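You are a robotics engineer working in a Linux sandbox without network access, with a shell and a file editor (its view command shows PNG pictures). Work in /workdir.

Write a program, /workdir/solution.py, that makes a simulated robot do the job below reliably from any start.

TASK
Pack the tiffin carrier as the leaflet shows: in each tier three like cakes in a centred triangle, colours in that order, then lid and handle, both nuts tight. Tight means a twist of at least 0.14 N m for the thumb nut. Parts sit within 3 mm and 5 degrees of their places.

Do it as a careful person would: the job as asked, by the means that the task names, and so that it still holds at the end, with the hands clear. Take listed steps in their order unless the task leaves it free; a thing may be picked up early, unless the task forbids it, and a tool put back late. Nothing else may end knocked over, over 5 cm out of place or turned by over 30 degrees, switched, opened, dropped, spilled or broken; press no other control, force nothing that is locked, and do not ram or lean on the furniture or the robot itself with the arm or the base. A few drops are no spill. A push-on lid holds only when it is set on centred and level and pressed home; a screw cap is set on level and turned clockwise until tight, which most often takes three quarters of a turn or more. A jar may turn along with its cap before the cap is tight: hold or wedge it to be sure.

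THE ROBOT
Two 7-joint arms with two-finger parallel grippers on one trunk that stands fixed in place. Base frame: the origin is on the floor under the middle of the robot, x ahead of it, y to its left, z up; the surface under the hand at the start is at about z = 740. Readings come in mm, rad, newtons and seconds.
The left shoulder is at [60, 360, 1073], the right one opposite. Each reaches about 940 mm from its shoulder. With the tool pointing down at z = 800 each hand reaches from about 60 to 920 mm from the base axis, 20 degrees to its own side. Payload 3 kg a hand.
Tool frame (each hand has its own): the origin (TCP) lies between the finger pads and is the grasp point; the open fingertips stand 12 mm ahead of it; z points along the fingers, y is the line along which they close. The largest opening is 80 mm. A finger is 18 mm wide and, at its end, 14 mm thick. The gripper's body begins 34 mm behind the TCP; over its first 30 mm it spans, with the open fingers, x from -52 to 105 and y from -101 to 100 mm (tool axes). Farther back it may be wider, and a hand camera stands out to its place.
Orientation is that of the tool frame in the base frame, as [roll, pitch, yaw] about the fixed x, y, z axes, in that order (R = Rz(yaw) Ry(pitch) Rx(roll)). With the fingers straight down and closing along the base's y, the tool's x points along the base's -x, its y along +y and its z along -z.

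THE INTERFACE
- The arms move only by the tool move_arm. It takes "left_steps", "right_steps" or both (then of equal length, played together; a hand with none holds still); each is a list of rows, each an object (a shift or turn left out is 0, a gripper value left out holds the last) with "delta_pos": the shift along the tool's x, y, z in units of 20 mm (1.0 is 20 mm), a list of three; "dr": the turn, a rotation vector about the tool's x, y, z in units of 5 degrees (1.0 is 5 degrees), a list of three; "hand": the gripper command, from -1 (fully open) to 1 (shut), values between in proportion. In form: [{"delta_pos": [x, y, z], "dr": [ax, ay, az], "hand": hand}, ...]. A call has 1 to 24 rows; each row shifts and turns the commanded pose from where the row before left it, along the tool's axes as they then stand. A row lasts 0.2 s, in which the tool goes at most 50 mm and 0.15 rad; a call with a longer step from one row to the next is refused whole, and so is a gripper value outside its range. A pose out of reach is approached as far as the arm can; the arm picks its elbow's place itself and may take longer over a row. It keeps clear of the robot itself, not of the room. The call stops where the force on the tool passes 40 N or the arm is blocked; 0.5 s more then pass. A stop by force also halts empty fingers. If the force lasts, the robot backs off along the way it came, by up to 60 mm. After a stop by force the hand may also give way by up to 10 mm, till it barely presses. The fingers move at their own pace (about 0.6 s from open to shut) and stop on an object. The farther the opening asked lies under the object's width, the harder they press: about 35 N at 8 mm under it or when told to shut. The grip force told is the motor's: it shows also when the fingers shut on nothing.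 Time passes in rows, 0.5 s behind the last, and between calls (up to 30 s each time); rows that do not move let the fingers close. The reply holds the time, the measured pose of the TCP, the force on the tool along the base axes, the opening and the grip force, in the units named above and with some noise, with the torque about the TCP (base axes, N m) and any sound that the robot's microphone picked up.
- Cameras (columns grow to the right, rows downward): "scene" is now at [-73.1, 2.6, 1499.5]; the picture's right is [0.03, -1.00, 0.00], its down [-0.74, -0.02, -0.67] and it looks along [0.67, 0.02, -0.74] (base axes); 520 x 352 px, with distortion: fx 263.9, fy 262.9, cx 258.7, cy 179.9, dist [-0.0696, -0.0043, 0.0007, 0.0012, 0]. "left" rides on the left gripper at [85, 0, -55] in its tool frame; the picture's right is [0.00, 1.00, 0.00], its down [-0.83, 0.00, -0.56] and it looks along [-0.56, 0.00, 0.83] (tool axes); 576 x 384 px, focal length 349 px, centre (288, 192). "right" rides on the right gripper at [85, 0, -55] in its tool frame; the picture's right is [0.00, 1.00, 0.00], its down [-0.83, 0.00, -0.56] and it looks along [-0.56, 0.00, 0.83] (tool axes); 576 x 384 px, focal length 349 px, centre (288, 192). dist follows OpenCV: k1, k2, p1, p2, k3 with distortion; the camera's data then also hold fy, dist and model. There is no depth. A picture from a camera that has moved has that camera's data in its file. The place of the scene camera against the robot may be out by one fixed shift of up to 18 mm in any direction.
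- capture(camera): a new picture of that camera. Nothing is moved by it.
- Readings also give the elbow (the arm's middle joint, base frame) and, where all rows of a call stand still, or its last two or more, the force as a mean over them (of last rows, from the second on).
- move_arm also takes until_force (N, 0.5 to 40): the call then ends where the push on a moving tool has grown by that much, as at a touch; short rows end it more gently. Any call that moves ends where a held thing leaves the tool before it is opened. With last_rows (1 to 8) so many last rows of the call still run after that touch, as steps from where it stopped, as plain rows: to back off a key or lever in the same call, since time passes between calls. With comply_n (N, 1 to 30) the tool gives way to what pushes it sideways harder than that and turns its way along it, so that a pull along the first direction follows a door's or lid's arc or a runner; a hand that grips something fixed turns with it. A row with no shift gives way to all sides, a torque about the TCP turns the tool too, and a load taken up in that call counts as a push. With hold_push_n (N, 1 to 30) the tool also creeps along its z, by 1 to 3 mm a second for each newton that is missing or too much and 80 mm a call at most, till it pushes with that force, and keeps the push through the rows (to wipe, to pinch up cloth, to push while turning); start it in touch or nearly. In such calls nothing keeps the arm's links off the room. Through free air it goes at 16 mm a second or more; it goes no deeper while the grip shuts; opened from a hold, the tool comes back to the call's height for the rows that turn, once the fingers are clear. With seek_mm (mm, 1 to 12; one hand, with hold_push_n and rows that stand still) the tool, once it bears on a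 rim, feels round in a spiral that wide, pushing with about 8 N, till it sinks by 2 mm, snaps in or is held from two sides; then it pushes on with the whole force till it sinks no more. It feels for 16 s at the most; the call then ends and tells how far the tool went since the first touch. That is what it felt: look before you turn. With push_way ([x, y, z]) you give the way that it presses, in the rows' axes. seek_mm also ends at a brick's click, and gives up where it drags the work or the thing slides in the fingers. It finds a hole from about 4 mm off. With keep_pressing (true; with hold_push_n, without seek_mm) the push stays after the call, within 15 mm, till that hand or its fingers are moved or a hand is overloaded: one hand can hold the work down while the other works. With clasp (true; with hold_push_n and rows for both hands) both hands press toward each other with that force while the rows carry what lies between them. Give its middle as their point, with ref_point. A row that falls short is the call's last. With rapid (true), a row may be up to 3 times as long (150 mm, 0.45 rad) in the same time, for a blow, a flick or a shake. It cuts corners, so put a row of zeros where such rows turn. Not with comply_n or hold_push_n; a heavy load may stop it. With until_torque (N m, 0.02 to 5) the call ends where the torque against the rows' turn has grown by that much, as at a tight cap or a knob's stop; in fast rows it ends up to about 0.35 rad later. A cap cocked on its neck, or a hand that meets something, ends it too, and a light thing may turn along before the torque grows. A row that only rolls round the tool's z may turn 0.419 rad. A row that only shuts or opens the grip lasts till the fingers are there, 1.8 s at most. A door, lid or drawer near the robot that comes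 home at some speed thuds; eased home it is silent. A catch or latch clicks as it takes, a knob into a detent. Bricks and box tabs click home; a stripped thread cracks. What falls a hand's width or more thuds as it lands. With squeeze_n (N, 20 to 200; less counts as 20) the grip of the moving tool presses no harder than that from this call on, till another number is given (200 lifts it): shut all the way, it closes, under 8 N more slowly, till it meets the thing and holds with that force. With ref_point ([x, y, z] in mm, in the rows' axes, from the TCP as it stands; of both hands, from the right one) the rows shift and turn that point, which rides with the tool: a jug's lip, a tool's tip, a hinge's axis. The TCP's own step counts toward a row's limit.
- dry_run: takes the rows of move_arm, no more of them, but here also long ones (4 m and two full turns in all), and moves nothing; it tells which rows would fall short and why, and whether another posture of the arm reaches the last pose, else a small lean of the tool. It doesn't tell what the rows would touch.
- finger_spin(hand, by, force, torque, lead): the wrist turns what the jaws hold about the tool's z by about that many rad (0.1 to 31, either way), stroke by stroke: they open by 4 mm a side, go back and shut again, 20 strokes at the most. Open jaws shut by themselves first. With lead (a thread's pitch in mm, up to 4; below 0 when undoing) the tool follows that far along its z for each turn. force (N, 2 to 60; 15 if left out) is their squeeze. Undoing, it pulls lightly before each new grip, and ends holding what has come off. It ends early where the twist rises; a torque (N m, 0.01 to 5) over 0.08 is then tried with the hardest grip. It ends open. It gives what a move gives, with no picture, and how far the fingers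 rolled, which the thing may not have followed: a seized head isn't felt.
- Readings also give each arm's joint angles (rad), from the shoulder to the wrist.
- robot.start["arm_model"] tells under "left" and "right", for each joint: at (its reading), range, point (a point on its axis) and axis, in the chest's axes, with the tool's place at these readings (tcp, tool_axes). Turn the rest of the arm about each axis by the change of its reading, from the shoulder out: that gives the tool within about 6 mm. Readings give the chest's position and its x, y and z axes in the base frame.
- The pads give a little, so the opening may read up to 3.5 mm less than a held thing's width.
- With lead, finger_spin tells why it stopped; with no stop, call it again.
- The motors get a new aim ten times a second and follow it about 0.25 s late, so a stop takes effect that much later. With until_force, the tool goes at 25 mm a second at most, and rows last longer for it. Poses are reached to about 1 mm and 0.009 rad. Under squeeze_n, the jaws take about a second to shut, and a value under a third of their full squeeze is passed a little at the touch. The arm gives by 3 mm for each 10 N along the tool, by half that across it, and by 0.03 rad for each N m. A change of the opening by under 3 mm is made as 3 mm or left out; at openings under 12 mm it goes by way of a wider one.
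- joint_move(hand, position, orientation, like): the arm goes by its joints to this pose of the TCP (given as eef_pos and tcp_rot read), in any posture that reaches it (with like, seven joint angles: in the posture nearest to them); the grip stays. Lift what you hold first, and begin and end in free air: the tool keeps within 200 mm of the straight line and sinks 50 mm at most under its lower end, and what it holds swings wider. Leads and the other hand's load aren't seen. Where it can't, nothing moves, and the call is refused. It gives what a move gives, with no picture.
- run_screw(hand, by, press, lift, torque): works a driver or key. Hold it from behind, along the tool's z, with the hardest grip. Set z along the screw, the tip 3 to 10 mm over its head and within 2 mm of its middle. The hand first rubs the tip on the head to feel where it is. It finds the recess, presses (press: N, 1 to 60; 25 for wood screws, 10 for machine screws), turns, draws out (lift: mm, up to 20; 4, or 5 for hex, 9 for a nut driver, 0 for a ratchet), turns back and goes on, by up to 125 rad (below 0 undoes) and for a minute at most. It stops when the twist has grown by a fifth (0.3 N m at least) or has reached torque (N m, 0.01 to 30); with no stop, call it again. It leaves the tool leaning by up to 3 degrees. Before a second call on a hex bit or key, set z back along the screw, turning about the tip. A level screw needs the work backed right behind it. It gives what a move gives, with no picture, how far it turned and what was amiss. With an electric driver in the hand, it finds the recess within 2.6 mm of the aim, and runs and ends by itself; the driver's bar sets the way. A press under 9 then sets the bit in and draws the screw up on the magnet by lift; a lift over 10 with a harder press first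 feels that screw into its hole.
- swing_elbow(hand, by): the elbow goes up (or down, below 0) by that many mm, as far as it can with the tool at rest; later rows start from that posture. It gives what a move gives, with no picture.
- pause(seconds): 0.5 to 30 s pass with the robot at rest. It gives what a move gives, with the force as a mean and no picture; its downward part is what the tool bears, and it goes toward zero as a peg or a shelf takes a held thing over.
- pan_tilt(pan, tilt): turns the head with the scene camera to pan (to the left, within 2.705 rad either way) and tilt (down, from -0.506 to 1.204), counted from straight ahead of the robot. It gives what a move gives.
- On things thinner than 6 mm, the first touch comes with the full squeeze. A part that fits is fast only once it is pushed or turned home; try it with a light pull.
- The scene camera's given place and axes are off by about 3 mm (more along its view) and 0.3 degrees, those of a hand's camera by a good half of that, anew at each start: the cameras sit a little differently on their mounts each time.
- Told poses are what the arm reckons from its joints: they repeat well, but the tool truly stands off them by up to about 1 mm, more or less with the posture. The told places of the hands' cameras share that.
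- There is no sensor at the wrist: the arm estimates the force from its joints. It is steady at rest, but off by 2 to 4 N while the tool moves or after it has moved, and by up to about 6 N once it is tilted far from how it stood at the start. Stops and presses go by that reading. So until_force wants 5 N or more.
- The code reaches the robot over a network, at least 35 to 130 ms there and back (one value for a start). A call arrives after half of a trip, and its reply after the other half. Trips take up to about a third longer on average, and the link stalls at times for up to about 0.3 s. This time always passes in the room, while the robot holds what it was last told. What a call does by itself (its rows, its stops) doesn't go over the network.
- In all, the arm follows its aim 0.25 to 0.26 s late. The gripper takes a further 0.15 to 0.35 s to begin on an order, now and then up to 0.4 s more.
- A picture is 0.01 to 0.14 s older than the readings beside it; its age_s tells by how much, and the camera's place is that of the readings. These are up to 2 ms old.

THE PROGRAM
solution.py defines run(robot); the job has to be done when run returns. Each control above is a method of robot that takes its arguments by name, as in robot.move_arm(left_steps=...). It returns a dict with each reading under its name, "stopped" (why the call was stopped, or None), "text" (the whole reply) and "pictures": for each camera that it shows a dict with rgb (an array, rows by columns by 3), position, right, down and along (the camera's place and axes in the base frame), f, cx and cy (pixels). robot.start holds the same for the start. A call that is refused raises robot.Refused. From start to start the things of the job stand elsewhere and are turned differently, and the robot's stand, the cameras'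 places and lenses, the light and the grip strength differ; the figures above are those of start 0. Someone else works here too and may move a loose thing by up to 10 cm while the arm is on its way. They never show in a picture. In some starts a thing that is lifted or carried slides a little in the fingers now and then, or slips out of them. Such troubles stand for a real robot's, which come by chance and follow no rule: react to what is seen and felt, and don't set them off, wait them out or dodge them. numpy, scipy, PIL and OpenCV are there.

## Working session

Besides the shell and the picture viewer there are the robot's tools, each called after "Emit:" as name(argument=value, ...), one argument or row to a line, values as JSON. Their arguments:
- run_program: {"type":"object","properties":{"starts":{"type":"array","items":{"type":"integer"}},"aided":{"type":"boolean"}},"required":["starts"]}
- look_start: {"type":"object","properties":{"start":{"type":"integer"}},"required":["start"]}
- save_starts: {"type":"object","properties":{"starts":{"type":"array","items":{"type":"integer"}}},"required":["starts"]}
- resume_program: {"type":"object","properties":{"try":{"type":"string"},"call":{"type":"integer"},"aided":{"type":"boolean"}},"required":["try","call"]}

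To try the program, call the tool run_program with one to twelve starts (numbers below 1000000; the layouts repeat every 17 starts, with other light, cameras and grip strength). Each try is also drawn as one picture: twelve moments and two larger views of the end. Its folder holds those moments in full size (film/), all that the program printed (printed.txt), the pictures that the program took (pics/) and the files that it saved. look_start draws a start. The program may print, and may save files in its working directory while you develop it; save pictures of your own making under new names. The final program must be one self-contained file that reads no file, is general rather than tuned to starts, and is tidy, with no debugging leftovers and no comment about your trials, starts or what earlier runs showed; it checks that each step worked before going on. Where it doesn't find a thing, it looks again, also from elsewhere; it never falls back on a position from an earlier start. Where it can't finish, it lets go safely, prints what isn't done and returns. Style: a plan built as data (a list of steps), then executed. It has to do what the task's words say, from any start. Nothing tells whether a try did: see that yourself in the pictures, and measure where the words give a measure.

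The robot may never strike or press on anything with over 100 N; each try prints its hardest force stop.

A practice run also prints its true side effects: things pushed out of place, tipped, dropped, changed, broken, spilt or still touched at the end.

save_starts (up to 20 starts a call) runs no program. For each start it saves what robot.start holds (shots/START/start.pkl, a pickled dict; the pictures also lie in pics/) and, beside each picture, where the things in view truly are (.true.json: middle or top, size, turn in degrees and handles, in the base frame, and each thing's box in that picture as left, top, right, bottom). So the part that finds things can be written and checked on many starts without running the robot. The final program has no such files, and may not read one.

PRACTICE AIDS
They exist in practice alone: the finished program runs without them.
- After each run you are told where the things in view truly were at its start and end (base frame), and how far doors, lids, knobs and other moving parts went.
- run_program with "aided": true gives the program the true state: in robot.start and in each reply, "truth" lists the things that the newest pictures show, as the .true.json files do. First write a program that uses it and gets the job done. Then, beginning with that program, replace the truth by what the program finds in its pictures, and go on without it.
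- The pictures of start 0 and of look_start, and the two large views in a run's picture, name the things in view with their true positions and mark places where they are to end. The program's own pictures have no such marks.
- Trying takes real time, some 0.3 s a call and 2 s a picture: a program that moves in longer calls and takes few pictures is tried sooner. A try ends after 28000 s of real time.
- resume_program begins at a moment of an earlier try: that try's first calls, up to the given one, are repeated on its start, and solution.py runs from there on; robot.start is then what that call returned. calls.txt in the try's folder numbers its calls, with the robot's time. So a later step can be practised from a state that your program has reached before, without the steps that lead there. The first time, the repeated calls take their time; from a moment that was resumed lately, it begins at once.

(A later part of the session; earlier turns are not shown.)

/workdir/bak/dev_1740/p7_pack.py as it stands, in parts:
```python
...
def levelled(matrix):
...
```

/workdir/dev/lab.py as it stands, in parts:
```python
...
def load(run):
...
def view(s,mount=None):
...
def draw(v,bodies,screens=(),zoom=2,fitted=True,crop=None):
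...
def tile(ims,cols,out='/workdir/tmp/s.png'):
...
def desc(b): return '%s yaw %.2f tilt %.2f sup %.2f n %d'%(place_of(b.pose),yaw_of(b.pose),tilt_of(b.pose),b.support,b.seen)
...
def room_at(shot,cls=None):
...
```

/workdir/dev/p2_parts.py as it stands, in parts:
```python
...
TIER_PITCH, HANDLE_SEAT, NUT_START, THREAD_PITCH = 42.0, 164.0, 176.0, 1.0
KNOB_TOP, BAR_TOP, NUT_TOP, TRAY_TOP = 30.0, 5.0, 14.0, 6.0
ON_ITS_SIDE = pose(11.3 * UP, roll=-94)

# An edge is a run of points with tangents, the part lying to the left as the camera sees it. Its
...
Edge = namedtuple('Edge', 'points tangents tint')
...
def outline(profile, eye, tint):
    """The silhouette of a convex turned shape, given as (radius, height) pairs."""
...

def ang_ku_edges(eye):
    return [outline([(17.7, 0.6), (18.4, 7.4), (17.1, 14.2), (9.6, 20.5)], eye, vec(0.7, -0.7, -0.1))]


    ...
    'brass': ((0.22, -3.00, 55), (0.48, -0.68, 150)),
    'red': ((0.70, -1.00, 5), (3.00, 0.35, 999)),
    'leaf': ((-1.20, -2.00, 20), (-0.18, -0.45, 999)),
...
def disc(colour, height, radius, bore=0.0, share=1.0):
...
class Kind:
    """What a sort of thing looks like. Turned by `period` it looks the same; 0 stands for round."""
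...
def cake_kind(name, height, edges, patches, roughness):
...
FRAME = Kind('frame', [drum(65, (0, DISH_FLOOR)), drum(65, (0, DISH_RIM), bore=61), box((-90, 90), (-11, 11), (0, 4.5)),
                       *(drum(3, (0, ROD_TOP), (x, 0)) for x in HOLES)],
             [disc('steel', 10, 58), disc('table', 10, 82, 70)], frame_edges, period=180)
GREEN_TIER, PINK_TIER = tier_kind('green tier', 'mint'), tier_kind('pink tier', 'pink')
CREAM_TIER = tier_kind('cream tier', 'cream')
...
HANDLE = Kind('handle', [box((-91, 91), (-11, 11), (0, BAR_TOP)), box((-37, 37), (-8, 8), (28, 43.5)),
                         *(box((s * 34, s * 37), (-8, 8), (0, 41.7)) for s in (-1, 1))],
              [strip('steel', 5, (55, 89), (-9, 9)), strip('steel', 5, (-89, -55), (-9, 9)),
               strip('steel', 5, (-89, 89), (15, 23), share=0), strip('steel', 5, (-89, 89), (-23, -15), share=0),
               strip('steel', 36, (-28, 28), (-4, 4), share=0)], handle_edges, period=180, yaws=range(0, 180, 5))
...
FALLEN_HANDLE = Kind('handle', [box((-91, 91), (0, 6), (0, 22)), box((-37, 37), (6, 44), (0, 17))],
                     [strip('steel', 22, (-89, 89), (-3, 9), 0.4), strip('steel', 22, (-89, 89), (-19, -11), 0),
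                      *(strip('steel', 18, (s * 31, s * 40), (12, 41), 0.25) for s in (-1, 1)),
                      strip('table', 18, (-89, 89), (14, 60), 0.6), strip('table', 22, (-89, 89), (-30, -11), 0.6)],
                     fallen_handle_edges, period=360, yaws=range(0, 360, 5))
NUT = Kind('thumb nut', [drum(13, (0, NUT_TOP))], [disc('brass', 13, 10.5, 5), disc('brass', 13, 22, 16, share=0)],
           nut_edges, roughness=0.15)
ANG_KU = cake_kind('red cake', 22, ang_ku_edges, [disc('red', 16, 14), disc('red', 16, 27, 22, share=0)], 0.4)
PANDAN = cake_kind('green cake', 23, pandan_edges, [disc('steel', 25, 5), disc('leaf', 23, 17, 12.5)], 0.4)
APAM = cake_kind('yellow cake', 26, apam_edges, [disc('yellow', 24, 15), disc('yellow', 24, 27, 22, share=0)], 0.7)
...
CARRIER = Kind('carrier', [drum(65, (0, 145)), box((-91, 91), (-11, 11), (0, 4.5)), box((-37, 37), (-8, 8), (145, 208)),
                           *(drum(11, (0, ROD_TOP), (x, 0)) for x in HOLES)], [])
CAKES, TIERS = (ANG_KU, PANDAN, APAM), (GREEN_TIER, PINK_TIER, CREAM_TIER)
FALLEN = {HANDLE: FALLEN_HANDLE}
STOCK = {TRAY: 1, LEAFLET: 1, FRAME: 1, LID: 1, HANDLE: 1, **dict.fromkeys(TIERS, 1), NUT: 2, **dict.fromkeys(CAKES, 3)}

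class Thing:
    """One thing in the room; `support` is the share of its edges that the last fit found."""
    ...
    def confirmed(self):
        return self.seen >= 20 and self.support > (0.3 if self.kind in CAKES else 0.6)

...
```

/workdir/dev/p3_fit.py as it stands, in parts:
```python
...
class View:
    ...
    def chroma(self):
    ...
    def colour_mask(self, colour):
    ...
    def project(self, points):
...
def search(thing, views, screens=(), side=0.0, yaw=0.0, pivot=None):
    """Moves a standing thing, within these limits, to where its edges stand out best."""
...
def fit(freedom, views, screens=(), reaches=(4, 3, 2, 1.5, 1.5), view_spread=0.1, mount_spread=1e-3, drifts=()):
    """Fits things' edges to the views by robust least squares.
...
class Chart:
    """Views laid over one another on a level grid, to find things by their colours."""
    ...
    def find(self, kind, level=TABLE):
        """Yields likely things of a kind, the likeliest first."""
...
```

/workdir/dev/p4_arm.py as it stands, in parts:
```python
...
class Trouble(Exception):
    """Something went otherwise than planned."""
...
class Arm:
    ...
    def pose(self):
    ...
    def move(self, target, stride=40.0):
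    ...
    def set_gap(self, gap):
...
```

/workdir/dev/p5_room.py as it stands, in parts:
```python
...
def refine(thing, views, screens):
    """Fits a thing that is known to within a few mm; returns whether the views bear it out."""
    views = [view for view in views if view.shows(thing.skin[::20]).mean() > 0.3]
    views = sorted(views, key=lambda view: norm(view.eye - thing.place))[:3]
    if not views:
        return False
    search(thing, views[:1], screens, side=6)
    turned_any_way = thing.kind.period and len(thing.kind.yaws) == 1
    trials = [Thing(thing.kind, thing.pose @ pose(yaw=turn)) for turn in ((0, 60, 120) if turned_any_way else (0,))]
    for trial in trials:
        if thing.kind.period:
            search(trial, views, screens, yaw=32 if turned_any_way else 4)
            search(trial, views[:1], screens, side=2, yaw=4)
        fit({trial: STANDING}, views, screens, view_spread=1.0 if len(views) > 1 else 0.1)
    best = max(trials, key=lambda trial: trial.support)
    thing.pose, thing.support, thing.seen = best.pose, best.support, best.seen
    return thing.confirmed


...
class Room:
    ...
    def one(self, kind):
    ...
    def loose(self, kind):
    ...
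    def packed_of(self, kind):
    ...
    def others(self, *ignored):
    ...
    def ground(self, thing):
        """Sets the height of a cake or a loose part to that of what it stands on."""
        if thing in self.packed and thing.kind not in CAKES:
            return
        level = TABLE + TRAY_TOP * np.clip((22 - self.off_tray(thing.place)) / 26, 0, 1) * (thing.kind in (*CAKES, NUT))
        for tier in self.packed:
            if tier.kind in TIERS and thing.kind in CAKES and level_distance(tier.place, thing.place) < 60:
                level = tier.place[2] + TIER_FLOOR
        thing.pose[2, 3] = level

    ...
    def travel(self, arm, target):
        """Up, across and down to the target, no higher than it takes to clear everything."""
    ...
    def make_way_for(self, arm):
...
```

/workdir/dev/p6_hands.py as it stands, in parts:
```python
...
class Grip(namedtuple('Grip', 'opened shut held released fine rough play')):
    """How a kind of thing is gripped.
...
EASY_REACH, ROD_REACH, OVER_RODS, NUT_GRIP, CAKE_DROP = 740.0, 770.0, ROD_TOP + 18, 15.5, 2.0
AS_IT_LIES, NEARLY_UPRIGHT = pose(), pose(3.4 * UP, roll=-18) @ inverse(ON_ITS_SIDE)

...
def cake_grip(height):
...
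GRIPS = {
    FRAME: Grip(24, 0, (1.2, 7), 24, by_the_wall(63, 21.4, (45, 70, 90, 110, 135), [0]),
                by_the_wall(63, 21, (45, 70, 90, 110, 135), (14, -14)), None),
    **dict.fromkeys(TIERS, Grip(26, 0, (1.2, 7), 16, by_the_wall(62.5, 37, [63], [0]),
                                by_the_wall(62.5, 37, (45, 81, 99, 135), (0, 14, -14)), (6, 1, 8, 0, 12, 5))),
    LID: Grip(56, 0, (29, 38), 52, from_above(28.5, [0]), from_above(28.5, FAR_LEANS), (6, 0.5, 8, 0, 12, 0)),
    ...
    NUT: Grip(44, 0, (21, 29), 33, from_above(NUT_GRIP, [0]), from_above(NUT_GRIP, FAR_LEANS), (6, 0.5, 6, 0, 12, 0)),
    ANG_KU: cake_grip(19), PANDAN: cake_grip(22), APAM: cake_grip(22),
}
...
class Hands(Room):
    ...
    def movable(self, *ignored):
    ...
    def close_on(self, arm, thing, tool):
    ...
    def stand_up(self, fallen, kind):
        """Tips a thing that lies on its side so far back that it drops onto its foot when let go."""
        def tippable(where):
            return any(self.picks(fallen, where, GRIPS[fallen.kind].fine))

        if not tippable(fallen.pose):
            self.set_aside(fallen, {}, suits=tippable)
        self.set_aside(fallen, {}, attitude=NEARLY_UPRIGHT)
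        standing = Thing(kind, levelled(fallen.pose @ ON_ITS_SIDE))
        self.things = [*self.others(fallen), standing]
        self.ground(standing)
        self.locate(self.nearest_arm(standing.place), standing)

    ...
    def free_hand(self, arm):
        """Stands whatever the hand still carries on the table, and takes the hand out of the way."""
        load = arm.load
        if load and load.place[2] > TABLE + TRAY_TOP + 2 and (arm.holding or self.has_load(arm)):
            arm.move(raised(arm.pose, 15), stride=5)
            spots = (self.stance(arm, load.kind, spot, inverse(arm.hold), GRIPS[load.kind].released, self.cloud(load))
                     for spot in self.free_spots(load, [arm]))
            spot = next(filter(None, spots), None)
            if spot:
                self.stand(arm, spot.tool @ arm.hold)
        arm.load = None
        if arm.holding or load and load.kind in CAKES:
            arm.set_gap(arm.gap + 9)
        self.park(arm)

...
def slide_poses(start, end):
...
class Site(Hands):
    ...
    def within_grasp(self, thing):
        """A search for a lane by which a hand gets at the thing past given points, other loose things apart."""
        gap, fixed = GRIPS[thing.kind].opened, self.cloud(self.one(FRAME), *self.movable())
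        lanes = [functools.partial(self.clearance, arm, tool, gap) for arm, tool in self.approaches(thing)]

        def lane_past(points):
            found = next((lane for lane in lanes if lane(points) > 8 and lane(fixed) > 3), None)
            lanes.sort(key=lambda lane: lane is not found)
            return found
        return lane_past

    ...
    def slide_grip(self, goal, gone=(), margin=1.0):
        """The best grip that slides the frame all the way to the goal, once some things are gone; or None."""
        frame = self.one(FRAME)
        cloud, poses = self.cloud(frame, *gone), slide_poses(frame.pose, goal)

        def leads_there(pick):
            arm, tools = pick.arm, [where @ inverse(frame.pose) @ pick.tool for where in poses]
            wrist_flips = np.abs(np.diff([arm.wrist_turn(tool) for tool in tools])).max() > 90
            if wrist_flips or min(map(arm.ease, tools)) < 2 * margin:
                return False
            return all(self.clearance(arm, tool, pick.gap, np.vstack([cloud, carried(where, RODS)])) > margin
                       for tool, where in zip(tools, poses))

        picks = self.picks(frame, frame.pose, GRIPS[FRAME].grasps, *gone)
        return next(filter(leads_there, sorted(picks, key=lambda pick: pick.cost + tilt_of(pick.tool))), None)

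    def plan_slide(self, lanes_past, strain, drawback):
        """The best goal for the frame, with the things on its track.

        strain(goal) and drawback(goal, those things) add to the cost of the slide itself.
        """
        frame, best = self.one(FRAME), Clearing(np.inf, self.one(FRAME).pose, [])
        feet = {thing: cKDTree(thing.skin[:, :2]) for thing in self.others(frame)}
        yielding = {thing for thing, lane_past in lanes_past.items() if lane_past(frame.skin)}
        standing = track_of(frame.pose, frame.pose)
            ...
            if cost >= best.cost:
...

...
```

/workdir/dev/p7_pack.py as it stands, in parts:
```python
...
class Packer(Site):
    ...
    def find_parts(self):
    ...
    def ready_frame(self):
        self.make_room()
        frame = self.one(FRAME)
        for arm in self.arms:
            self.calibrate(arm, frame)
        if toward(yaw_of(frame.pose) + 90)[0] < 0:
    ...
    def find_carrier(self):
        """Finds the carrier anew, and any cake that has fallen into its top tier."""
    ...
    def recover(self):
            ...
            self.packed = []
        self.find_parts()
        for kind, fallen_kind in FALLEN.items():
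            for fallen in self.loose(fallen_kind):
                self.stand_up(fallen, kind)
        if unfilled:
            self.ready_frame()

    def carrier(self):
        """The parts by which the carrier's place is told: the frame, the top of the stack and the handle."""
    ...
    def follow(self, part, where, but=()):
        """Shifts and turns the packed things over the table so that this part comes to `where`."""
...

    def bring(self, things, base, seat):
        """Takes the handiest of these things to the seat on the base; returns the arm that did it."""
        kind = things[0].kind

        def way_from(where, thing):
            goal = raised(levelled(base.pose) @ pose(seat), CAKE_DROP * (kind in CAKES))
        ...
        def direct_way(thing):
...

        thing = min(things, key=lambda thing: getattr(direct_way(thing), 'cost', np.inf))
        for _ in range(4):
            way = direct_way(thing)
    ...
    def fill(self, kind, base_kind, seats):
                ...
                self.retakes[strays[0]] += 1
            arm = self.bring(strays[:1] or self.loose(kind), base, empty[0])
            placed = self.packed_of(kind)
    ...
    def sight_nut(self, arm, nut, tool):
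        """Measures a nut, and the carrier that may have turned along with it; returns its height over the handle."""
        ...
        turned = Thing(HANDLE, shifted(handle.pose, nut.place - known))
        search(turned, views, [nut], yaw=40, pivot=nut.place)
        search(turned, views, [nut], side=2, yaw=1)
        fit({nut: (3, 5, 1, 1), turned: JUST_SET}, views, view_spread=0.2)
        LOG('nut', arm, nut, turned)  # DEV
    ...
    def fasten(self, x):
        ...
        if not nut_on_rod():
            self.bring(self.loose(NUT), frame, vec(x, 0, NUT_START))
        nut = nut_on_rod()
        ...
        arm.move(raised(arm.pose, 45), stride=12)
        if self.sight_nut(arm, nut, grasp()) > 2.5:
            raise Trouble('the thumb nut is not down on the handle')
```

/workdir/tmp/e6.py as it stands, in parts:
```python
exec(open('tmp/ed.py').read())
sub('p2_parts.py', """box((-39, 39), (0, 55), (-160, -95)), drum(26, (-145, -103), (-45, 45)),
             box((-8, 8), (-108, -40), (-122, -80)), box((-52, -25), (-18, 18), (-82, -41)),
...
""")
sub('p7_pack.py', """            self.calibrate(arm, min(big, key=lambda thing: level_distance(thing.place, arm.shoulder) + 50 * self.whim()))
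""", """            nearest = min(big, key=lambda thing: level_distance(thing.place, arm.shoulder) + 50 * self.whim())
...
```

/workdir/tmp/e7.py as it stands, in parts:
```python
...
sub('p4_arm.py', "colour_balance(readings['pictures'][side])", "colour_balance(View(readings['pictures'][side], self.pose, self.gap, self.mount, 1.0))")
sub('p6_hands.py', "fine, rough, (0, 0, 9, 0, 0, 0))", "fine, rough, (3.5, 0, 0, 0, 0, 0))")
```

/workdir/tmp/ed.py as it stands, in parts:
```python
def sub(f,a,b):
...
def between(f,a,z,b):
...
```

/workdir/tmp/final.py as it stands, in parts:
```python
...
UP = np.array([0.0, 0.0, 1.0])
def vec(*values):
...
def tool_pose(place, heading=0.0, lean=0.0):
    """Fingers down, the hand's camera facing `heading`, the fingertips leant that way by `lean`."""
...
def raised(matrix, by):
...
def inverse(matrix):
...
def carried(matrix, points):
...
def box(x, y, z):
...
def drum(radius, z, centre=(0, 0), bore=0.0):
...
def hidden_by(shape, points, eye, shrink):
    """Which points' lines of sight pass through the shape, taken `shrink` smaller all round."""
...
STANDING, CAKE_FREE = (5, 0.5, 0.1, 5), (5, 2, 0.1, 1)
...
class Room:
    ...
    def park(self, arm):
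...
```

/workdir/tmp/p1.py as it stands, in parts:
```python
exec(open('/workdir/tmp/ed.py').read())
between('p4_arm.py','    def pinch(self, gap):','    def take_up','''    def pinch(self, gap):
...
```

View /workdir/tmp/s.png

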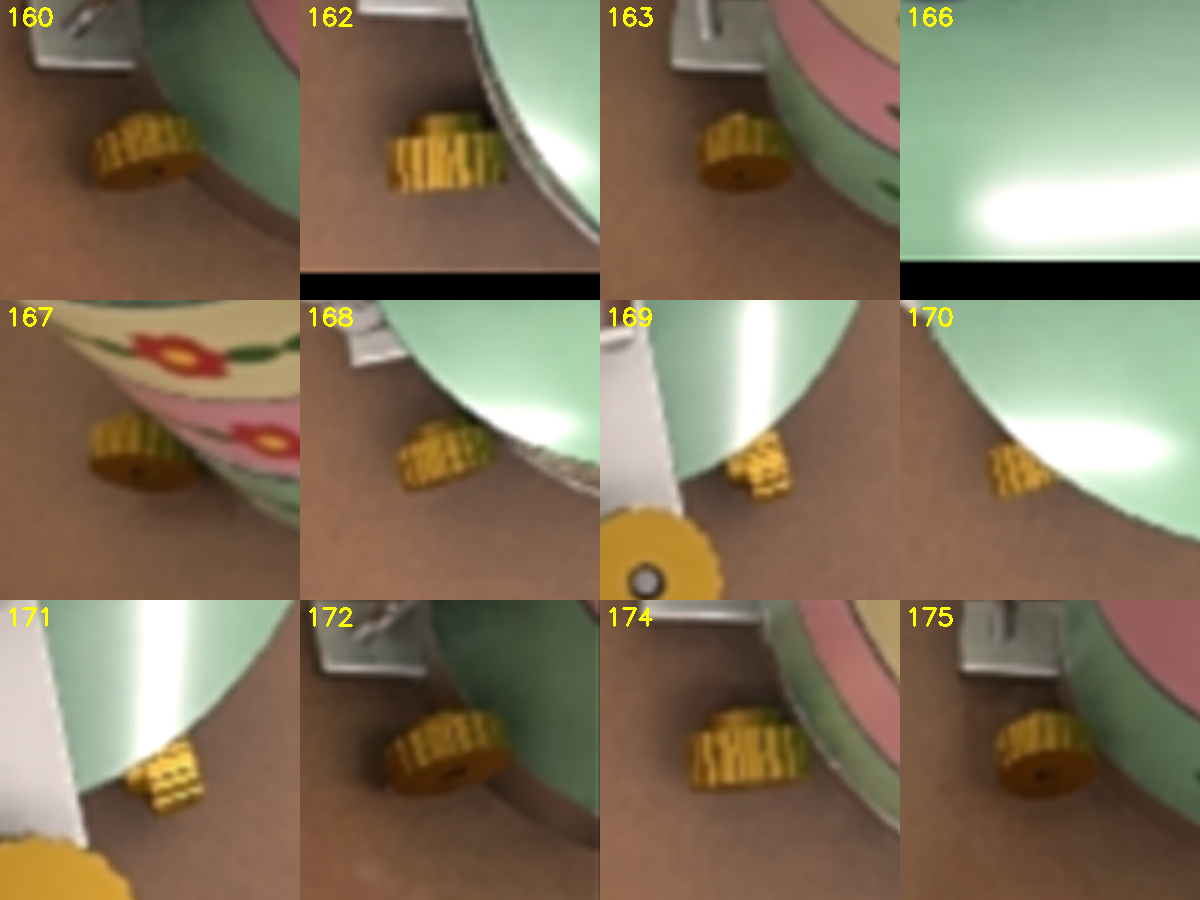

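```bash
cd /workdir && cat tmp/ed.py && cat tmp/t128.py && cat > tmp/e.py <<'E'
exec(open('/workdir/tmp/ed.py').read())
sub('p6_hands.py','''        arm.load = None
        if arm.holding or load and load.kind in CAKES:
            arm.set_gap(arm.gap + 9)
        self.park(arm)''','''        if arm.holding or arm.load:
            arm.set_gap(arm.gap + 9)
        arm.load = None
        self.park(arm)''')
E
python3 tmp/e.py; grep -n "TROUBLE" -B3 -A6 runs/080_start209/notes.txt | cut -c1-200 | head -40
```

```text
def sub(f,a,b):
    f='/workdir/dev/'+f; s=open(f).read(); assert s.count(a)==1,(f,a[:60],s.count(a)); open(f,'w').write(s.replace(a,b))
def between(f,a,z,b):
    f='/workdir/dev/'+f; s=open(f).read(); assert s.count(a)==1,(f,a[:60],s.count(a)); i=s.index(a); j=s.index(z,i+1) if z else len(s); open(f,'w').write(s[:i]+b+s[j:])
exec(open('/workdir/dev/lab.py').read())
import re
def nutfit(sh,i,ims=None):
    R=room_at(sh[i-1]); V=[view(s) for s in sh[i-1:i+1]]; nut=min(R.packed_of(NUT),key=lambda n:level_distance(n.place,place_of(V[0].tool))); h=R.one(HANDLE)
    class A: look=lambda s,it=iter(V):next(it)
    R.travel=lambda *a:None; log=[]; globals()['LOG']=lambda *a:log.append(a)
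    try: r='%.1f'%R.sight_nut(A(),nut,V[1].tool)
    except Trouble as e: r=str(e)
    t=log[0][3]
    if ims is not None: ims+=[draw(v,[nut,t],zoom=1.5) for v in V]
    return r,nut,t,R
if __name__=='__main__':
    sh=load('080_start227'); ims=[]
    for i in (171,187): r,n,t,R=nutfit(sh,i,ims); print(r,desc(n),desc(t),desc(R.one(FRAME)))
    tile(ims,2)
6-        frame [652.84 121.09 740.84] yaw 0.1 in hand [ 17.72 -62.85  68.89] tilt 0.0 sup 0.99/194
7-[19] 116s r taken gap 3.1 grip 25.9 Fz 5.2 frame [652.93 120.95 740.  ] yaw -0.1 in hand [  4.91 -62.55  22.29] tilt 0.0 sup 0.96/2501
8-        7.08
9:TROUBLE 121.4 the right arm stopped short: stopped in row 2 (right hand): the force on the tool passed its limit at 40 N (the readings are from after the stop); the commanded pose is now the measure
10:TROUBLE 122.3 the right fingers stopped: stopped in row 1 (right hand): the force on the tool passed its limit at 40 N (the readings are from after the stop); the commanded pose is now the measured
11-[32] 193s l mount gap 80.1 grip 0.1 Fz 0.7 [-2.66 -0.25 -0.71  0.12  0.07 -0.31]
12-        frame [641.01 120.37 740.37] yaw -22.8  tilt 0.1 sup 0.98/2404
13-[37] 231s r mount gap 79.9 grip 0.0 Fz -1.0 [-1.37  0.7   2.43  0.13  0.05  0.09]
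14-        frame [641.63 121.25 740.56] yaw -22.9  tilt 0.0 sup 0.96/2421
15-[37] 231s l fill gap 80.1 grip 0.1 Fz 0.9 green tier
16-        []
```

```bash
cd /workdir && cat > tmp/t131.py <<'E'
exec(open('/workdir/dev/lab.py').read())
sh=load('080_start204')
for i in (160,162,163,167,168,172,174):
    v=view(sh[i]); p=vec(606,172,753)[None]; u=v.project(p)[0].round().astype(int)
    c=v.chroma[u[1]-5:u[1]+6,u[0]-8:u[0]+9].reshape(-1,3)
    print(i,np.percentile(c,[5,25,50,75,95],axis=0).T.round(2).tolist(), v.colour_mask('brass')[u[1]-5:u[1]+6,u[0]-8:u[0]+9].mean())
E
python3 tmp/t131.py
```

```text
160 [[0.19, 0.31, 0.37, 0.5, 0.57], [-1.48, -1.29, -1.17, -1.05, -0.9], [44.15, 50.7, 77.14, 91.37, 102.81]] 0.6096256684491979
162 [[0.11, 0.2, 0.28, 0.3, 0.38], [-1.53, -1.19, -1.02, -0.89, -0.79], [59.49, 91.78, 116.91, 142.16, 156.97]] 0.5187165775401069
163 [[0.05, 0.23, 0.32, 0.51, 0.61], [-1.65, -1.46, -1.21, -1.02, -0.78], [43.38, 51.24, 70.2, 88.23, 98.07]] 0.46524064171123
167 [[0.18, 0.26, 0.33, 0.53, 0.6], [-1.66, -1.46, -1.29, -1.07, -0.2], [39.41, 44.22, 62.42, 83.17, 99.85]] 0.3582887700534759
168 [[0.08, 0.2, 0.29, 0.32, 0.36], [-1.31, -1.13, -1.0, -0.85, -0.41], [65.73, 79.42, 96.94, 118.92, 130.02]] 0.6256684491978609
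172 [[0.25, 0.33, 0.37, 0.52, 0.6], [-1.54, -1.35, -1.22, -1.05, -0.92], [39.86, 47.54, 71.47, 87.83, 95.96]] 0.6363636363636364
174 [[0.16, 0.25, 0.3, 0.32, 0.38], [-1.44, -1.22, -1.07, -0.95, -0.82], [74.92, 95.25, 110.6, 123.68, 131.92]] 0.839572192513369
```

```bash
cd /workdir && cat > tmp/e.py <<'E'
exec(open('/workdir/tmp/ed.py').read())
sub('p2_parts.py','''ON_ITS_SIDE = pose(11.3 * UP, roll=-94)
''','''ON_ITS_SIDE, ON_ITS_RIM = pose(11.3 * UP, roll=-94), pose((0, -9, 13), roll=-90)
''')
sub('p2_parts.py','''def ang_ku_edges(eye):''','''def fallen_nut_edges(eye):
    eye, tint = carried(inverse(ON_ITS_RIM), eye), vec(0.3, 0.5, -0.8)
    edges = [outline([(12.8, 4), (12.8, NUT_TOP)], eye, tint), outline([(8, 0), (8, 4)], eye, tint)]
    edges = [Edge(carried(ON_ITS_RIM, points), tangents @ ON_ITS_RIM[:3, :3].T, tint) for points, tangents, _ in edges]
    return edges


def ang_ku_edges(eye):''')
sub('p2_parts.py','''    'red': (''','''    'knurl': ((0.10, -3.00, 30), (0.68, -0.70, 190)),
    'red': (''')
sub('p2_parts.py','''ANG_KU = cake_kind(''','''FALLEN_NUT = Kind('thumb nut', [box((-13, 13), (-5, 5), (9, 17)), box((-9, 9), (-5, 5), (4, 22)),
                                box((-4, 4), (-5, 5), (0, 26)), box((-6, 6), (-9, -5), (7, 19))],
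                  [disc('knurl', 16, 6), disc('knurl', 16, 28, 22, share=0)], fallen_nut_edges, 360, roughness=0.3)
ANG_KU = cake_kind(''')
E
python3 tmp/e.py; cat > tmp/t132.py <<'E'
exec(open('/workdir/dev/lab.py').read())
sh=load('080_start204'); H=room_at(sh[160]); V=[view(s) for s in sh[160:168]]
ch=Chart(V,(260,-800),(1200,840))
for t in itertools.islice(ch.find(FALLEN_NUT),6): print(t.place,t.likeness)
t=Thing(FALLEN_NUT,pose((604,172,740),94)); ims=[]
scr=H.packed
VV=[view(sh[i]) for i in (160,162,163,167,168,174)]
for yaw in (94,-86):
    t=Thing(FALLEN_NUT,pose((604,172,740),yaw)); search(t,VV[1:2],scr,side=4,yaw=10); fit({t:STANDING},VV,scr,view_spread=1); print(desc(t))
    ims+=[draw(v,[t],scr,zoom=6,crop=250) for v in VV]
tile(ims,6)
E
python3 tmp/t132.py
```

```text
[1094.  -80.  740.] 0.99863243
[606. 174. 740.] 0.8395176
[980. 580. 740.] 0.8064916
[1034.  -34.  740.] 0.7451931
[984. 546. 740.] 0.6599339
[1052.  -28.  740.] 0.57948107
[603.95 172.82 739.82] yaw 94.71 tilt 0.02 sup 0.67 n 436
[607.02 172.79 739.72] yaw -85.81 tilt 0.01 sup 0.35 n 266
```

View /workdir/tmp/s.png

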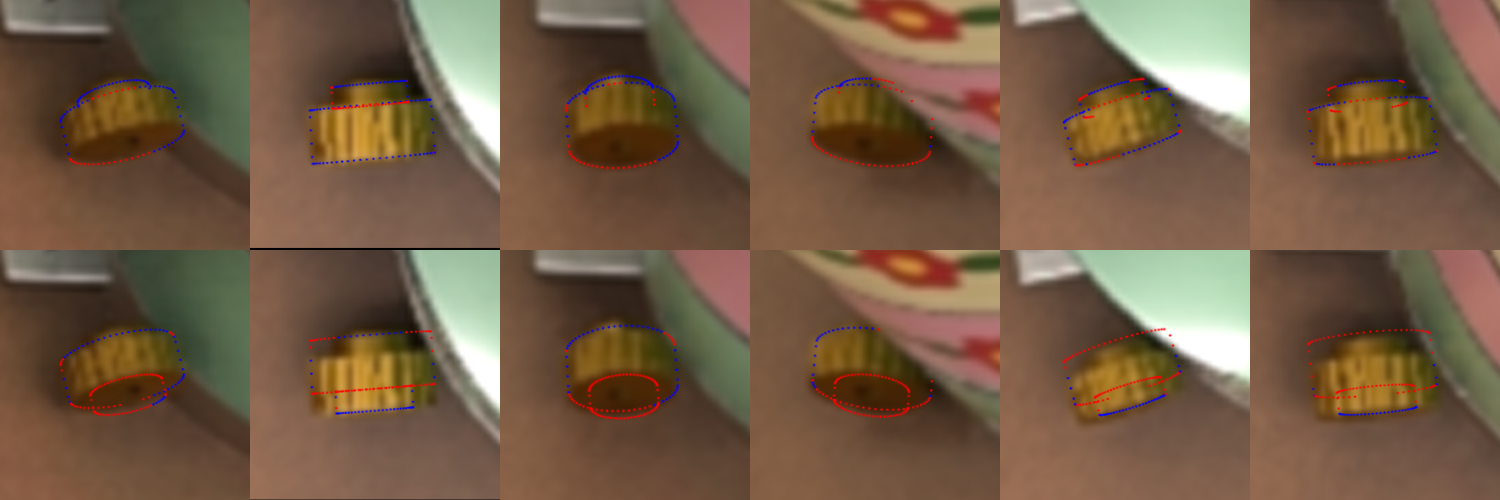

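```bash
cd /workdir && cat > tmp/e.py <<'E'
exec(open('/workdir/tmp/ed.py').read())
between('p2_parts.py','def fallen_nut_edges(eye):','def ang_ku_edges','''def fallen_nut_edges(eye):
    eye, parts, edges = carried(inverse(ON_ITS_RIM), eye), ((12.8, (4, NUT_TOP)), (8, (0, 4))), []
    for (radius, heights), other in itertools.permutations(parts):
        points, tangents, tint = outline([(radius, height) for height in heights], eye, vec(0.3, 0.3, -0.9))
        free = ~hidden_by([drum(*other)], 2 * points - eye, eye, 0)
        edges.append(Edge(carried(ON_ITS_RIM, points[free]), tangents[free] @ ON_ITS_RIM[:3, :3].T, tint))
    return edges


''')
sub('p2_parts.py','FALLEN = {HANDLE: FALLEN_HANDLE}','FALLEN = {HANDLE: FALLEN_HANDLE, NUT: FALLEN_NUT}')
sub('p5_room.py','''    trials = [Thing(thing.kind, thing.pose @ pose(yaw=turn)) for turn in ((0, 60, 120) if turned_any_way else (0,))]
''','''    turns = range(0, thing.kind.period, 60) if turned_any_way else [0]
    trials = [Thing(thing.kind, thing.pose @ pose(yaw=turn)) for turn in turns]
''')
E
python3 tmp/e.py; cat >> tmp/t132.py <<'E'
for vs in ([160,162,163],[162],[163],[160],[168],[174],[172],[168,169,170]):
    for d in ((0,0),(3,-3),(-4,2)):
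        t=Thing(FALLEN_NUT,pose((604+d[0],172+d[1],740),0)); ok=refine(t,[view(sh[i]) for i in vs],scr); print(vs,ok,desc(t))
E
python3 tmp/t132.py
```

```text
[1094.  -80.  740.] 0.99863243
[606. 174. 740.] 0.8395176
[980. 580. 740.] 0.8064916
[1034.  -34.  740.] 0.7451931
[984. 546. 740.] 0.6599339
[1052.  -28.  740.] 0.57948107
[603.96 172.55 739.85] yaw 95.10 tilt 0.02 sup 0.96 n 472
[606.95 170.59 739.76] yaw -80.95 tilt 0.01 sup 0.77 n 360
[160, 162, 163] True [603.88 172.64 739.95] yaw 97.26 tilt 0.01 sup 0.93 n 235
[160, 162, 163] True [606.   173.12 739.92] yaw -73.10 tilt 0.00 sup 0.81 n 208
[160, 162, 163] True [603.77 172.85 739.95] yaw 95.83 tilt 0.01 sup 0.97 n 245
[162] False [609.09 170.48 740.01] yaw -59.35 tilt 0.00 sup 0.53 n 46
[162] True [606.33 172.96 740.  ] yaw -71.10 tilt 0.00 sup 0.63 n 54
[162] True [603.37 172.45 740.  ] yaw 96.25 tilt 0.00 sup 0.94 n 81
[163] True [603.89 172.96 739.97] yaw 94.91 tilt 0.00 sup 1.00 n 82
[163] True [603.9  172.96 739.97] yaw 95.02 tilt 0.00 sup 1.00 n 82
[163] True [603.89 172.96 739.97] yaw 95.00 tilt 0.00 sup 1.00 n 82
[160] True [604.2  173.41 739.98] yaw 92.84 tilt 0.00 sup 0.99 n 85
[160] True [604.21 173.42 739.98] yaw 92.85 tilt 0.00 sup 1.00 n 86
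[160] True [604.2  173.42 739.98] yaw 92.90 tilt 0.00 sup 1.00 n 86
[168] True [604.03 172.28 739.99] yaw 94.04 tilt 0.00 sup 0.95 n 82
[168] True [606.62 173.21 739.99] yaw -96.00 tilt 0.00 sup 0.68 n 61
[168] True [604.21 172.35 739.99] yaw 96.62 tilt 0.00 sup 0.97 n 84
[174] False [607.92 175.03 740.  ] yaw -108.68 tilt 0.00 sup 0.53 n 47
[174] True [603.16 170.94 740.01] yaw 68.96 tilt 0.00 sup 0.65 n 56
[174] True [604.   172.23 739.96] yaw 94.87 tilt 0.01 sup 0.93 n 82
[172] True [603.95 173.02 739.97] yaw 93.35 tilt 0.00 sup 1.00 n 83
[172] True [603.94 173.06 739.98] yaw 93.37 tilt 0.00 sup 1.00 n 83
[172] True [603.97 173.01 739.96] yaw 93.33 tilt 0.00 sup 0.99 n 82
[168, 169, 170] True [610.31 174.42 740.  ] yaw -35.12 tilt 0.00 sup 0.65 n 111
[168, 169, 170] True [610.09 173.14 740.02] yaw -43.40 tilt 0.00 sup 0.71 n 115
[168, 169, 170] True [603.35 172.72 740.  ] yaw 90.79 tilt 0.01 sup 0.85 n 153
```

View /workdir/tmp/s.png

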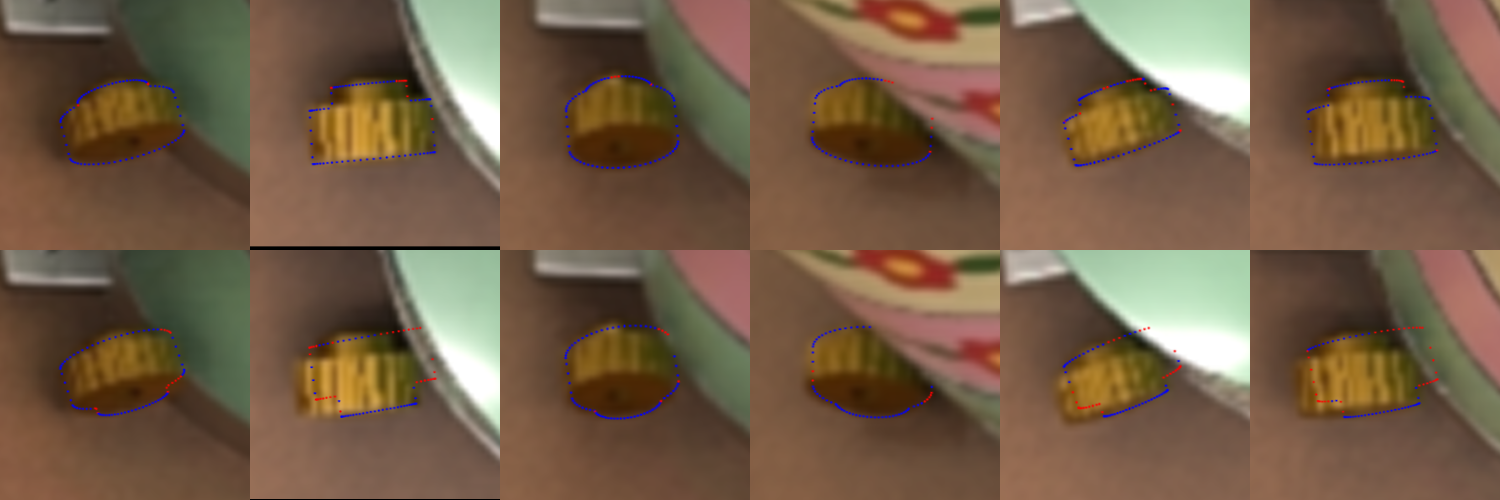

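```bash
cd /workdir && cat > tmp/e.py <<'E'
exec(open('/workdir/tmp/ed.py').read())
sub('p2_parts.py','FALLEN = {HANDLE: FALLEN_HANDLE, NUT: FALLEN_NUT}','''FALLEN, LYING = {HANDLE: FALLEN_HANDLE, NUT: FALLEN_NUT}, {HANDLE: ON_ITS_SIDE, NUT: ON_ITS_RIM}
CONVINCING = {**dict.fromkeys(CAKES, 0.3), FALLEN_NUT: 0.8}''')
sub('p2_parts.py','self.support > (0.3 if self.kind in CAKES else 0.6)','self.support > CONVINCING.get(self.kind, 0.6)')
sub('p5_room.py','''            search(trial, views, screens, yaw=32 if turned_any_way else 4)
''','''            search(trial, views, screens, side=6 * (thing.kind in SMALL), yaw=32 if turned_any_way else 4)
''')
sub('p5_room.py','* (thing.kind in (*CAKES, NUT))','* (thing.kind in SMALL)')
sub('p2_parts.py','''CAKES, TIERS = (ANG_KU, PANDAN, APAM), (GREEN_TIER, PINK_TIER, CREAM_TIER)
''','''CAKES, TIERS = (ANG_KU, PANDAN, APAM), (GREEN_TIER, PINK_TIER, CREAM_TIER)
SMALL = (*CAKES, NUT, FALLEN_NUT)
''')
sub('p6_hands.py','AS_IT_LIES, NEARLY_UPRIGHT = pose(), pose(3.4 * UP, roll=-18) @ inverse(ON_ITS_SIDE)','AS_IT_LIES, NEARLY_UPRIGHT = pose(), pose(3.4 * UP, roll=-18)')
sub('p6_hands.py','''    ANG_KU: cake_grip(19)''','''    FALLEN_NUT: Grip(44, 0, (21, 29), 40, [tool_pose((0, 5.4, 18.4), 90, -46), tool_pose((0, 3, 20), -90, 24)],
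                     [tool_pose(18 * UP, heading, lean) for heading in (-90, 90) for lean in (0, 14, -14, -30)], None),
    ANG_KU: cake_grip(19)''')
sub('p6_hands.py','''attitude=NEARLY_UPRIGHT)
        standing = Thing(kind, levelled(fallen.pose @ ON_ITS_SIDE))''','''attitude=NEARLY_UPRIGHT @ inverse(LYING[kind]))
        standing = Thing(kind, levelled(fallen.pose @ LYING[kind]))''')
sub('p6_hands.py','''GRIPS[thing.kind].opened, self.cloud(self.one(FRAME), *self.movable())''','''GRIPS[thing.kind].opened, self.cloud(self.one(FRAME), *self.packed, *self.movable())''')
sub('p6_hands.py','''        frame = self.one(FRAME)
        cloud, poses = self.cloud(frame, *gone), slide_poses(frame.pose, goal)
''','''        frame = self.one(FRAME)
        cloud, poses = self.cloud(frame, *self.packed, *gone), slide_poses(frame.pose, goal)
''')
sub('p6_hands.py','''        picks = self.picks(frame, frame.pose, GRIPS[FRAME].grasps, *gone)
''','''        part = next(iter(self.packed_of(HANDLE)), frame)
        picks = self.picks(part, part.pose, GRIPS[part.kind].grasps, *gone)
''')
sub('p6_hands.py','for thing in self.others(frame)}\n        yielding','for thing in self.others(frame, *self.packed)}\n        yielding')
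sub('p7_pack.py','''        self.find_parts()
        for kind, fallen_kind in FALLEN.items():''','''        self.find_parts()
        for thing in self.movable() if self.packed_of(HANDLE) else ():
            if not any(self.picks(thing, thing.pose, GRIPS[thing.kind].grasps, *self.movable())):
                self.draw_carrier_from(thing)
        for kind, fallen_kind in FALLEN.items():''')
sub('p7_pack.py','''    def carrier(self):''','''    def draw_carrier_from(self, thing):
        """Slides the carrier by its handle away from a thing that has come to lie too near it to be gripped."""
        frame, lane_past = self.one(FRAME), self.within_grasp(thing)
        slide = self.plan_slide({}, self.strain_at,
                                lambda goal, _: 0 if lane_past(carried(goal, CARRIER.skin)) else np.inf)
        way = slide.cost < np.inf and self.slide_grip(slide.aim)
        if not way:
            raise Trouble(f'the {thing.kind.name} lies out of reach')
        arm, grasp = way.arm, inverse(frame.pose) @ way.tool
        self.make_way_for(arm)
        self.travel(arm, raised(way.tool, 50))
        arm.set_gap(way.gap)
        self.close_on(arm, self.one(HANDLE), way.tool)
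        arm.load = None
        for where in slide_poses(frame.pose, slide.aim):
            arm.move(where @ grasp, stride=8)
            self.follow(frame, where)
        arm.set_gap(way.gap)
        arm.move(raised(arm.pose, 45), stride=12)
        self.find_carrier()
        self.site = Thing(CARRIER, frame.pose)

    def carrier(self):''')
sub('p7_pack.py','''    def bring(self, things, base, seat):
        """Takes the handiest of these things to the seat on the base; returns the arm that did it."""
        kind = things[0].kind

''','''    def bring(self, kind, base, seat, stray=None):
        """Takes the stray, or else the handiest loose thing of a kind, to a seat on the base; returns the arm."""
''')
sub('p7_pack.py','''        thing = min(things, key=lambda thing: getattr(direct_way(thing), 'cost', np.inf))
''','''        if not stray and not self.loose(kind):
            raise Trouble(f'no {kind.name} stands ready')
        thing = stray or min(self.loose(kind), key=lambda thing: getattr(direct_way(thing), 'cost', np.inf))
''')
sub('p7_pack.py','self.bring(strays[:1] or self.loose(kind), base, empty[0])','self.bring(kind, base, empty[0], *strays[:1])')
sub('p7_pack.py','self.bring(self.loose(NUT), frame, vec(x, 0, NUT_START))','self.bring(NUT, frame, vec(x, 0, NUT_START))')
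sub('p7_pack.py','''        search(turned, views, [nut], yaw=40, pivot=nut.place)
        search(turned, views, [nut], side=2, yaw=1)
''','''        search(turned, views, [nut], yaw=40, pivot=nut.place)
        search(turned, views, [nut], side=2, yaw=1)
''')
sub('p7_pack.py','if self.sight_nut(arm, nut, grasp()) > 2.5:','if self.sight_nut(arm, nut, grasp()) > 3.5:')
E
python3 tmp/e.py; python3 tmp/t132.py | tail -24; grep -n "bring(" dev/*.py | grep -v "^dev/p7"; cat dev/rec.py
```

```text
[160, 162, 163] True [603.78 172.84 739.94] yaw 93.94 tilt 0.00 sup 0.97 n 246
[160, 162, 163] True [603.76 172.87 739.94] yaw 93.87 tilt 0.00 sup 0.98 n 247
[160, 162, 163] True [603.79 172.83 739.94] yaw 94.10 tilt 0.00 sup 0.98 n 247
[162] True [603.31 172.44 739.98] yaw 94.20 tilt 0.00 sup 0.93 n 80
[162] True [603.29 172.42 739.98] yaw 93.68 tilt 0.00 sup 0.92 n 79
[162] True [603.3  172.4  739.98] yaw 93.68 tilt 0.00 sup 0.92 n 79
[163] True [603.89 172.98 739.97] yaw 94.89 tilt 0.00 sup 1.00 n 82
[163] True [603.9  172.96 739.97] yaw 95.02 tilt 0.00 sup 1.00 n 82
[163] True [603.89 172.97 739.97] yaw 95.03 tilt 0.00 sup 1.00 n 82
[160] True [604.2  173.41 739.98] yaw 92.84 tilt 0.00 sup 0.99 n 85
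[160] True [604.21 173.42 739.98] yaw 92.85 tilt 0.00 sup 1.00 n 86
[160] True [604.2  173.42 739.98] yaw 92.90 tilt 0.00 sup 1.00 n 86
[168] True [604.17 172.29 739.99] yaw 96.61 tilt 0.00 sup 0.98 n 85
[168] True [604.19 172.42 739.99] yaw 96.59 tilt 0.00 sup 0.95 n 83
[168] True [604.21 172.35 739.99] yaw 96.62 tilt 0.00 sup 0.97 n 84
[174] True [603.97 172.19 739.95] yaw 95.58 tilt 0.01 sup 0.93 n 82
[174] True [603.97 172.22 739.95] yaw 95.47 tilt 0.01 sup 0.93 n 82
[174] True [603.97 172.2  739.95] yaw 95.55 tilt 0.01 sup 0.93 n 82
[172] True [603.95 173.02 739.97] yaw 93.35 tilt 0.00 sup 1.00 n 83
[172] True [603.94 173.06 739.98] yaw 93.37 tilt 0.00 sup 1.00 n 83
[172] True [603.96 173.   739.96] yaw 93.29 tilt 0.00 sup 0.99 n 82
[168, 169, 170] True [603.81 172.71 740.  ] yaw 94.82 tilt 0.01 sup 0.89 n 159
[168, 169, 170] True [603.95 172.74 739.99] yaw 95.83 tilt 0.01 sup 0.89 n 158
[168, 169, 170] True [603.84 172.73 740.  ] yaw 94.91 tilt 0.01 sup 0.89 n 159
dev/e3.py:17:            arm = attempt(H, lambda: H.bring([H.one(kind)], H.one(FRAME), [vec(0, 0, z)])); tier = H.one(kind); H.inspect(arm, [tier])
dev/e3.py:24:        TAG[0] = 'lid'; arm = attempt(H, lambda: H.bring([H.one(LID)], tier, [vec(0, 0, 45)])); lid = H.one(LID); H.inspect(arm, [lid])
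dev/e3.py:26:        TAG[0] = 'handle'; arm = attempt(H, lambda: H.bring([H.one(HANDLE)], H.one(FRAME), [vec(0, 0, lid.place[2] - TABLE + 30)])); H.inspect(arm, [H.one(HANDLE)])
dev/e6.py:24:        arm = H.bring(H.loose(NUT), frame, [vec(x, 0, NUT_START)]); nut = H.packed[-1]
dev/e6_body.py:11:        arm = H.bring(H.loose(NUT), frame, [vec(x, 0, NUT_START)]); nut = H.packed[-1]


# ---- dev recording
import pickle
np.set_printoptions(suppress=True, precision=2, linewidth=170)
SHOTS = []
TAG = ['']
ROOM = []
def _look(self):
    r = self.robot.capture(camera=self.side)
    r['state'] = {k: v for k, v in self.readings.items() if k.startswith(('left_', 'right_', 'time'))}
    r['mount'], r['balance'] = self.mount.copy(), self.balance
    r['things'] = [(t.kind.name, t.pose.copy(), t in ROOM[0].packed, t is self.load) for t in ROOM[0].things] if ROOM else []
    SHOTS.append((TAG[0], self.side, r))
    return View(r['pictures'][self.side], self.pose, self.gap, self.mount, self.balance)
Arm.look = _look
def save(): pickle.dump(SHOTS, open('shots.pkl', 'wb'))
def say(arm, tag=''):
    p = arm.pose
    print(arm.side[0], tag, place_of(p), 'h %.2f tilt %.2f' % (heading_of(p), tilt_of(p)), 'F', arm.reading('contact_force'), 'M', arm.reading('moment'), 'gap', arm.gap, 'grip', arm.reading('grip_force'), 't', arm.readings['time'], str(arm.readings['stopped'] or '')[:150])
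def truth(robot, name=''):
    return [t for t in robot.capture(camera='scene')['truth'] if name in t['name']]
def show_truth(robot, name=''):
    for t in truth(robot, name): print('   ', {k: v for k, v in t.items() if k not in ('box', 'size')})
NOTES = []
def note(*a): NOTES.append(' '.join(map(str, a)))
def _fmt(x, arm):
    if isinstance(x, Thing):
        h = inverse(arm.pose) @ x.pose
        return '%s %s yaw %.1f %s tilt %.1f sup %.2f/%d' % (x.kind.name, x.place, yaw_of(x.pose), 'in hand %s' % place_of(h) if norm(place_of(h)) < 120 else '', tilt_of(x.pose), x.support, x.seen)
    return '%.2f' % x if isinstance(x, float) else str(x)
def LOG(tag, arm, *items):
    note('[%d]' % (len(SHOTS) - 1), '%.0fs' % arm.readings['time'], arm.side[0], tag, 'gap %.1f grip %.1f Fz %.1f' % (arm.gap, arm.reading('grip_force'), arm.reading('contact_force')[2]), '\n        '.join(_fmt(x, arm) for x in items))
CALLS = []
_call = Arm.call
def _logged(self, control, **a):
    r = _call(self, control, **a)
    rows = a.get(self.side + '_steps', [])
    CALLS.append('[%d] %.1f %s %s n%d %s %s -> %s h %.1f t %.1f F %s M %s gap %.1f grip %.1f %s' % (len(SHOTS) - 1, r['time'], self.side[0], control, len(rows), [round(40 - 40 * x['hand'], 1) for x in rows if 'hand' in x] or '', {k: v for k, v in a.items() if 'steps' not in k} or '', self.place, heading_of(self.pose), tilt_of(self.pose), self.reading('contact_force'), self.reading('moment'), self.gap, self.reading('grip_force'), (r['stopped'] or '')[:110] + ''.join(' <%s: %s>' % (k, str(v)[:150]) for k, v in r.items() if not k.startswith(('left_', 'right_', 'time', 'chest', 'head', 'stopped', 'text', 'pictures', 'truth')))))
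    return r
Arm.call = _logged
def save():
    pickle.dump(SHOTS, open('shots.pkl', 'wb')); open('notes.txt', 'w').write('\n'.join(NOTES) + '\n'); open('log.txt', 'w').write('\n'.join(CALLS) + '\n')
```

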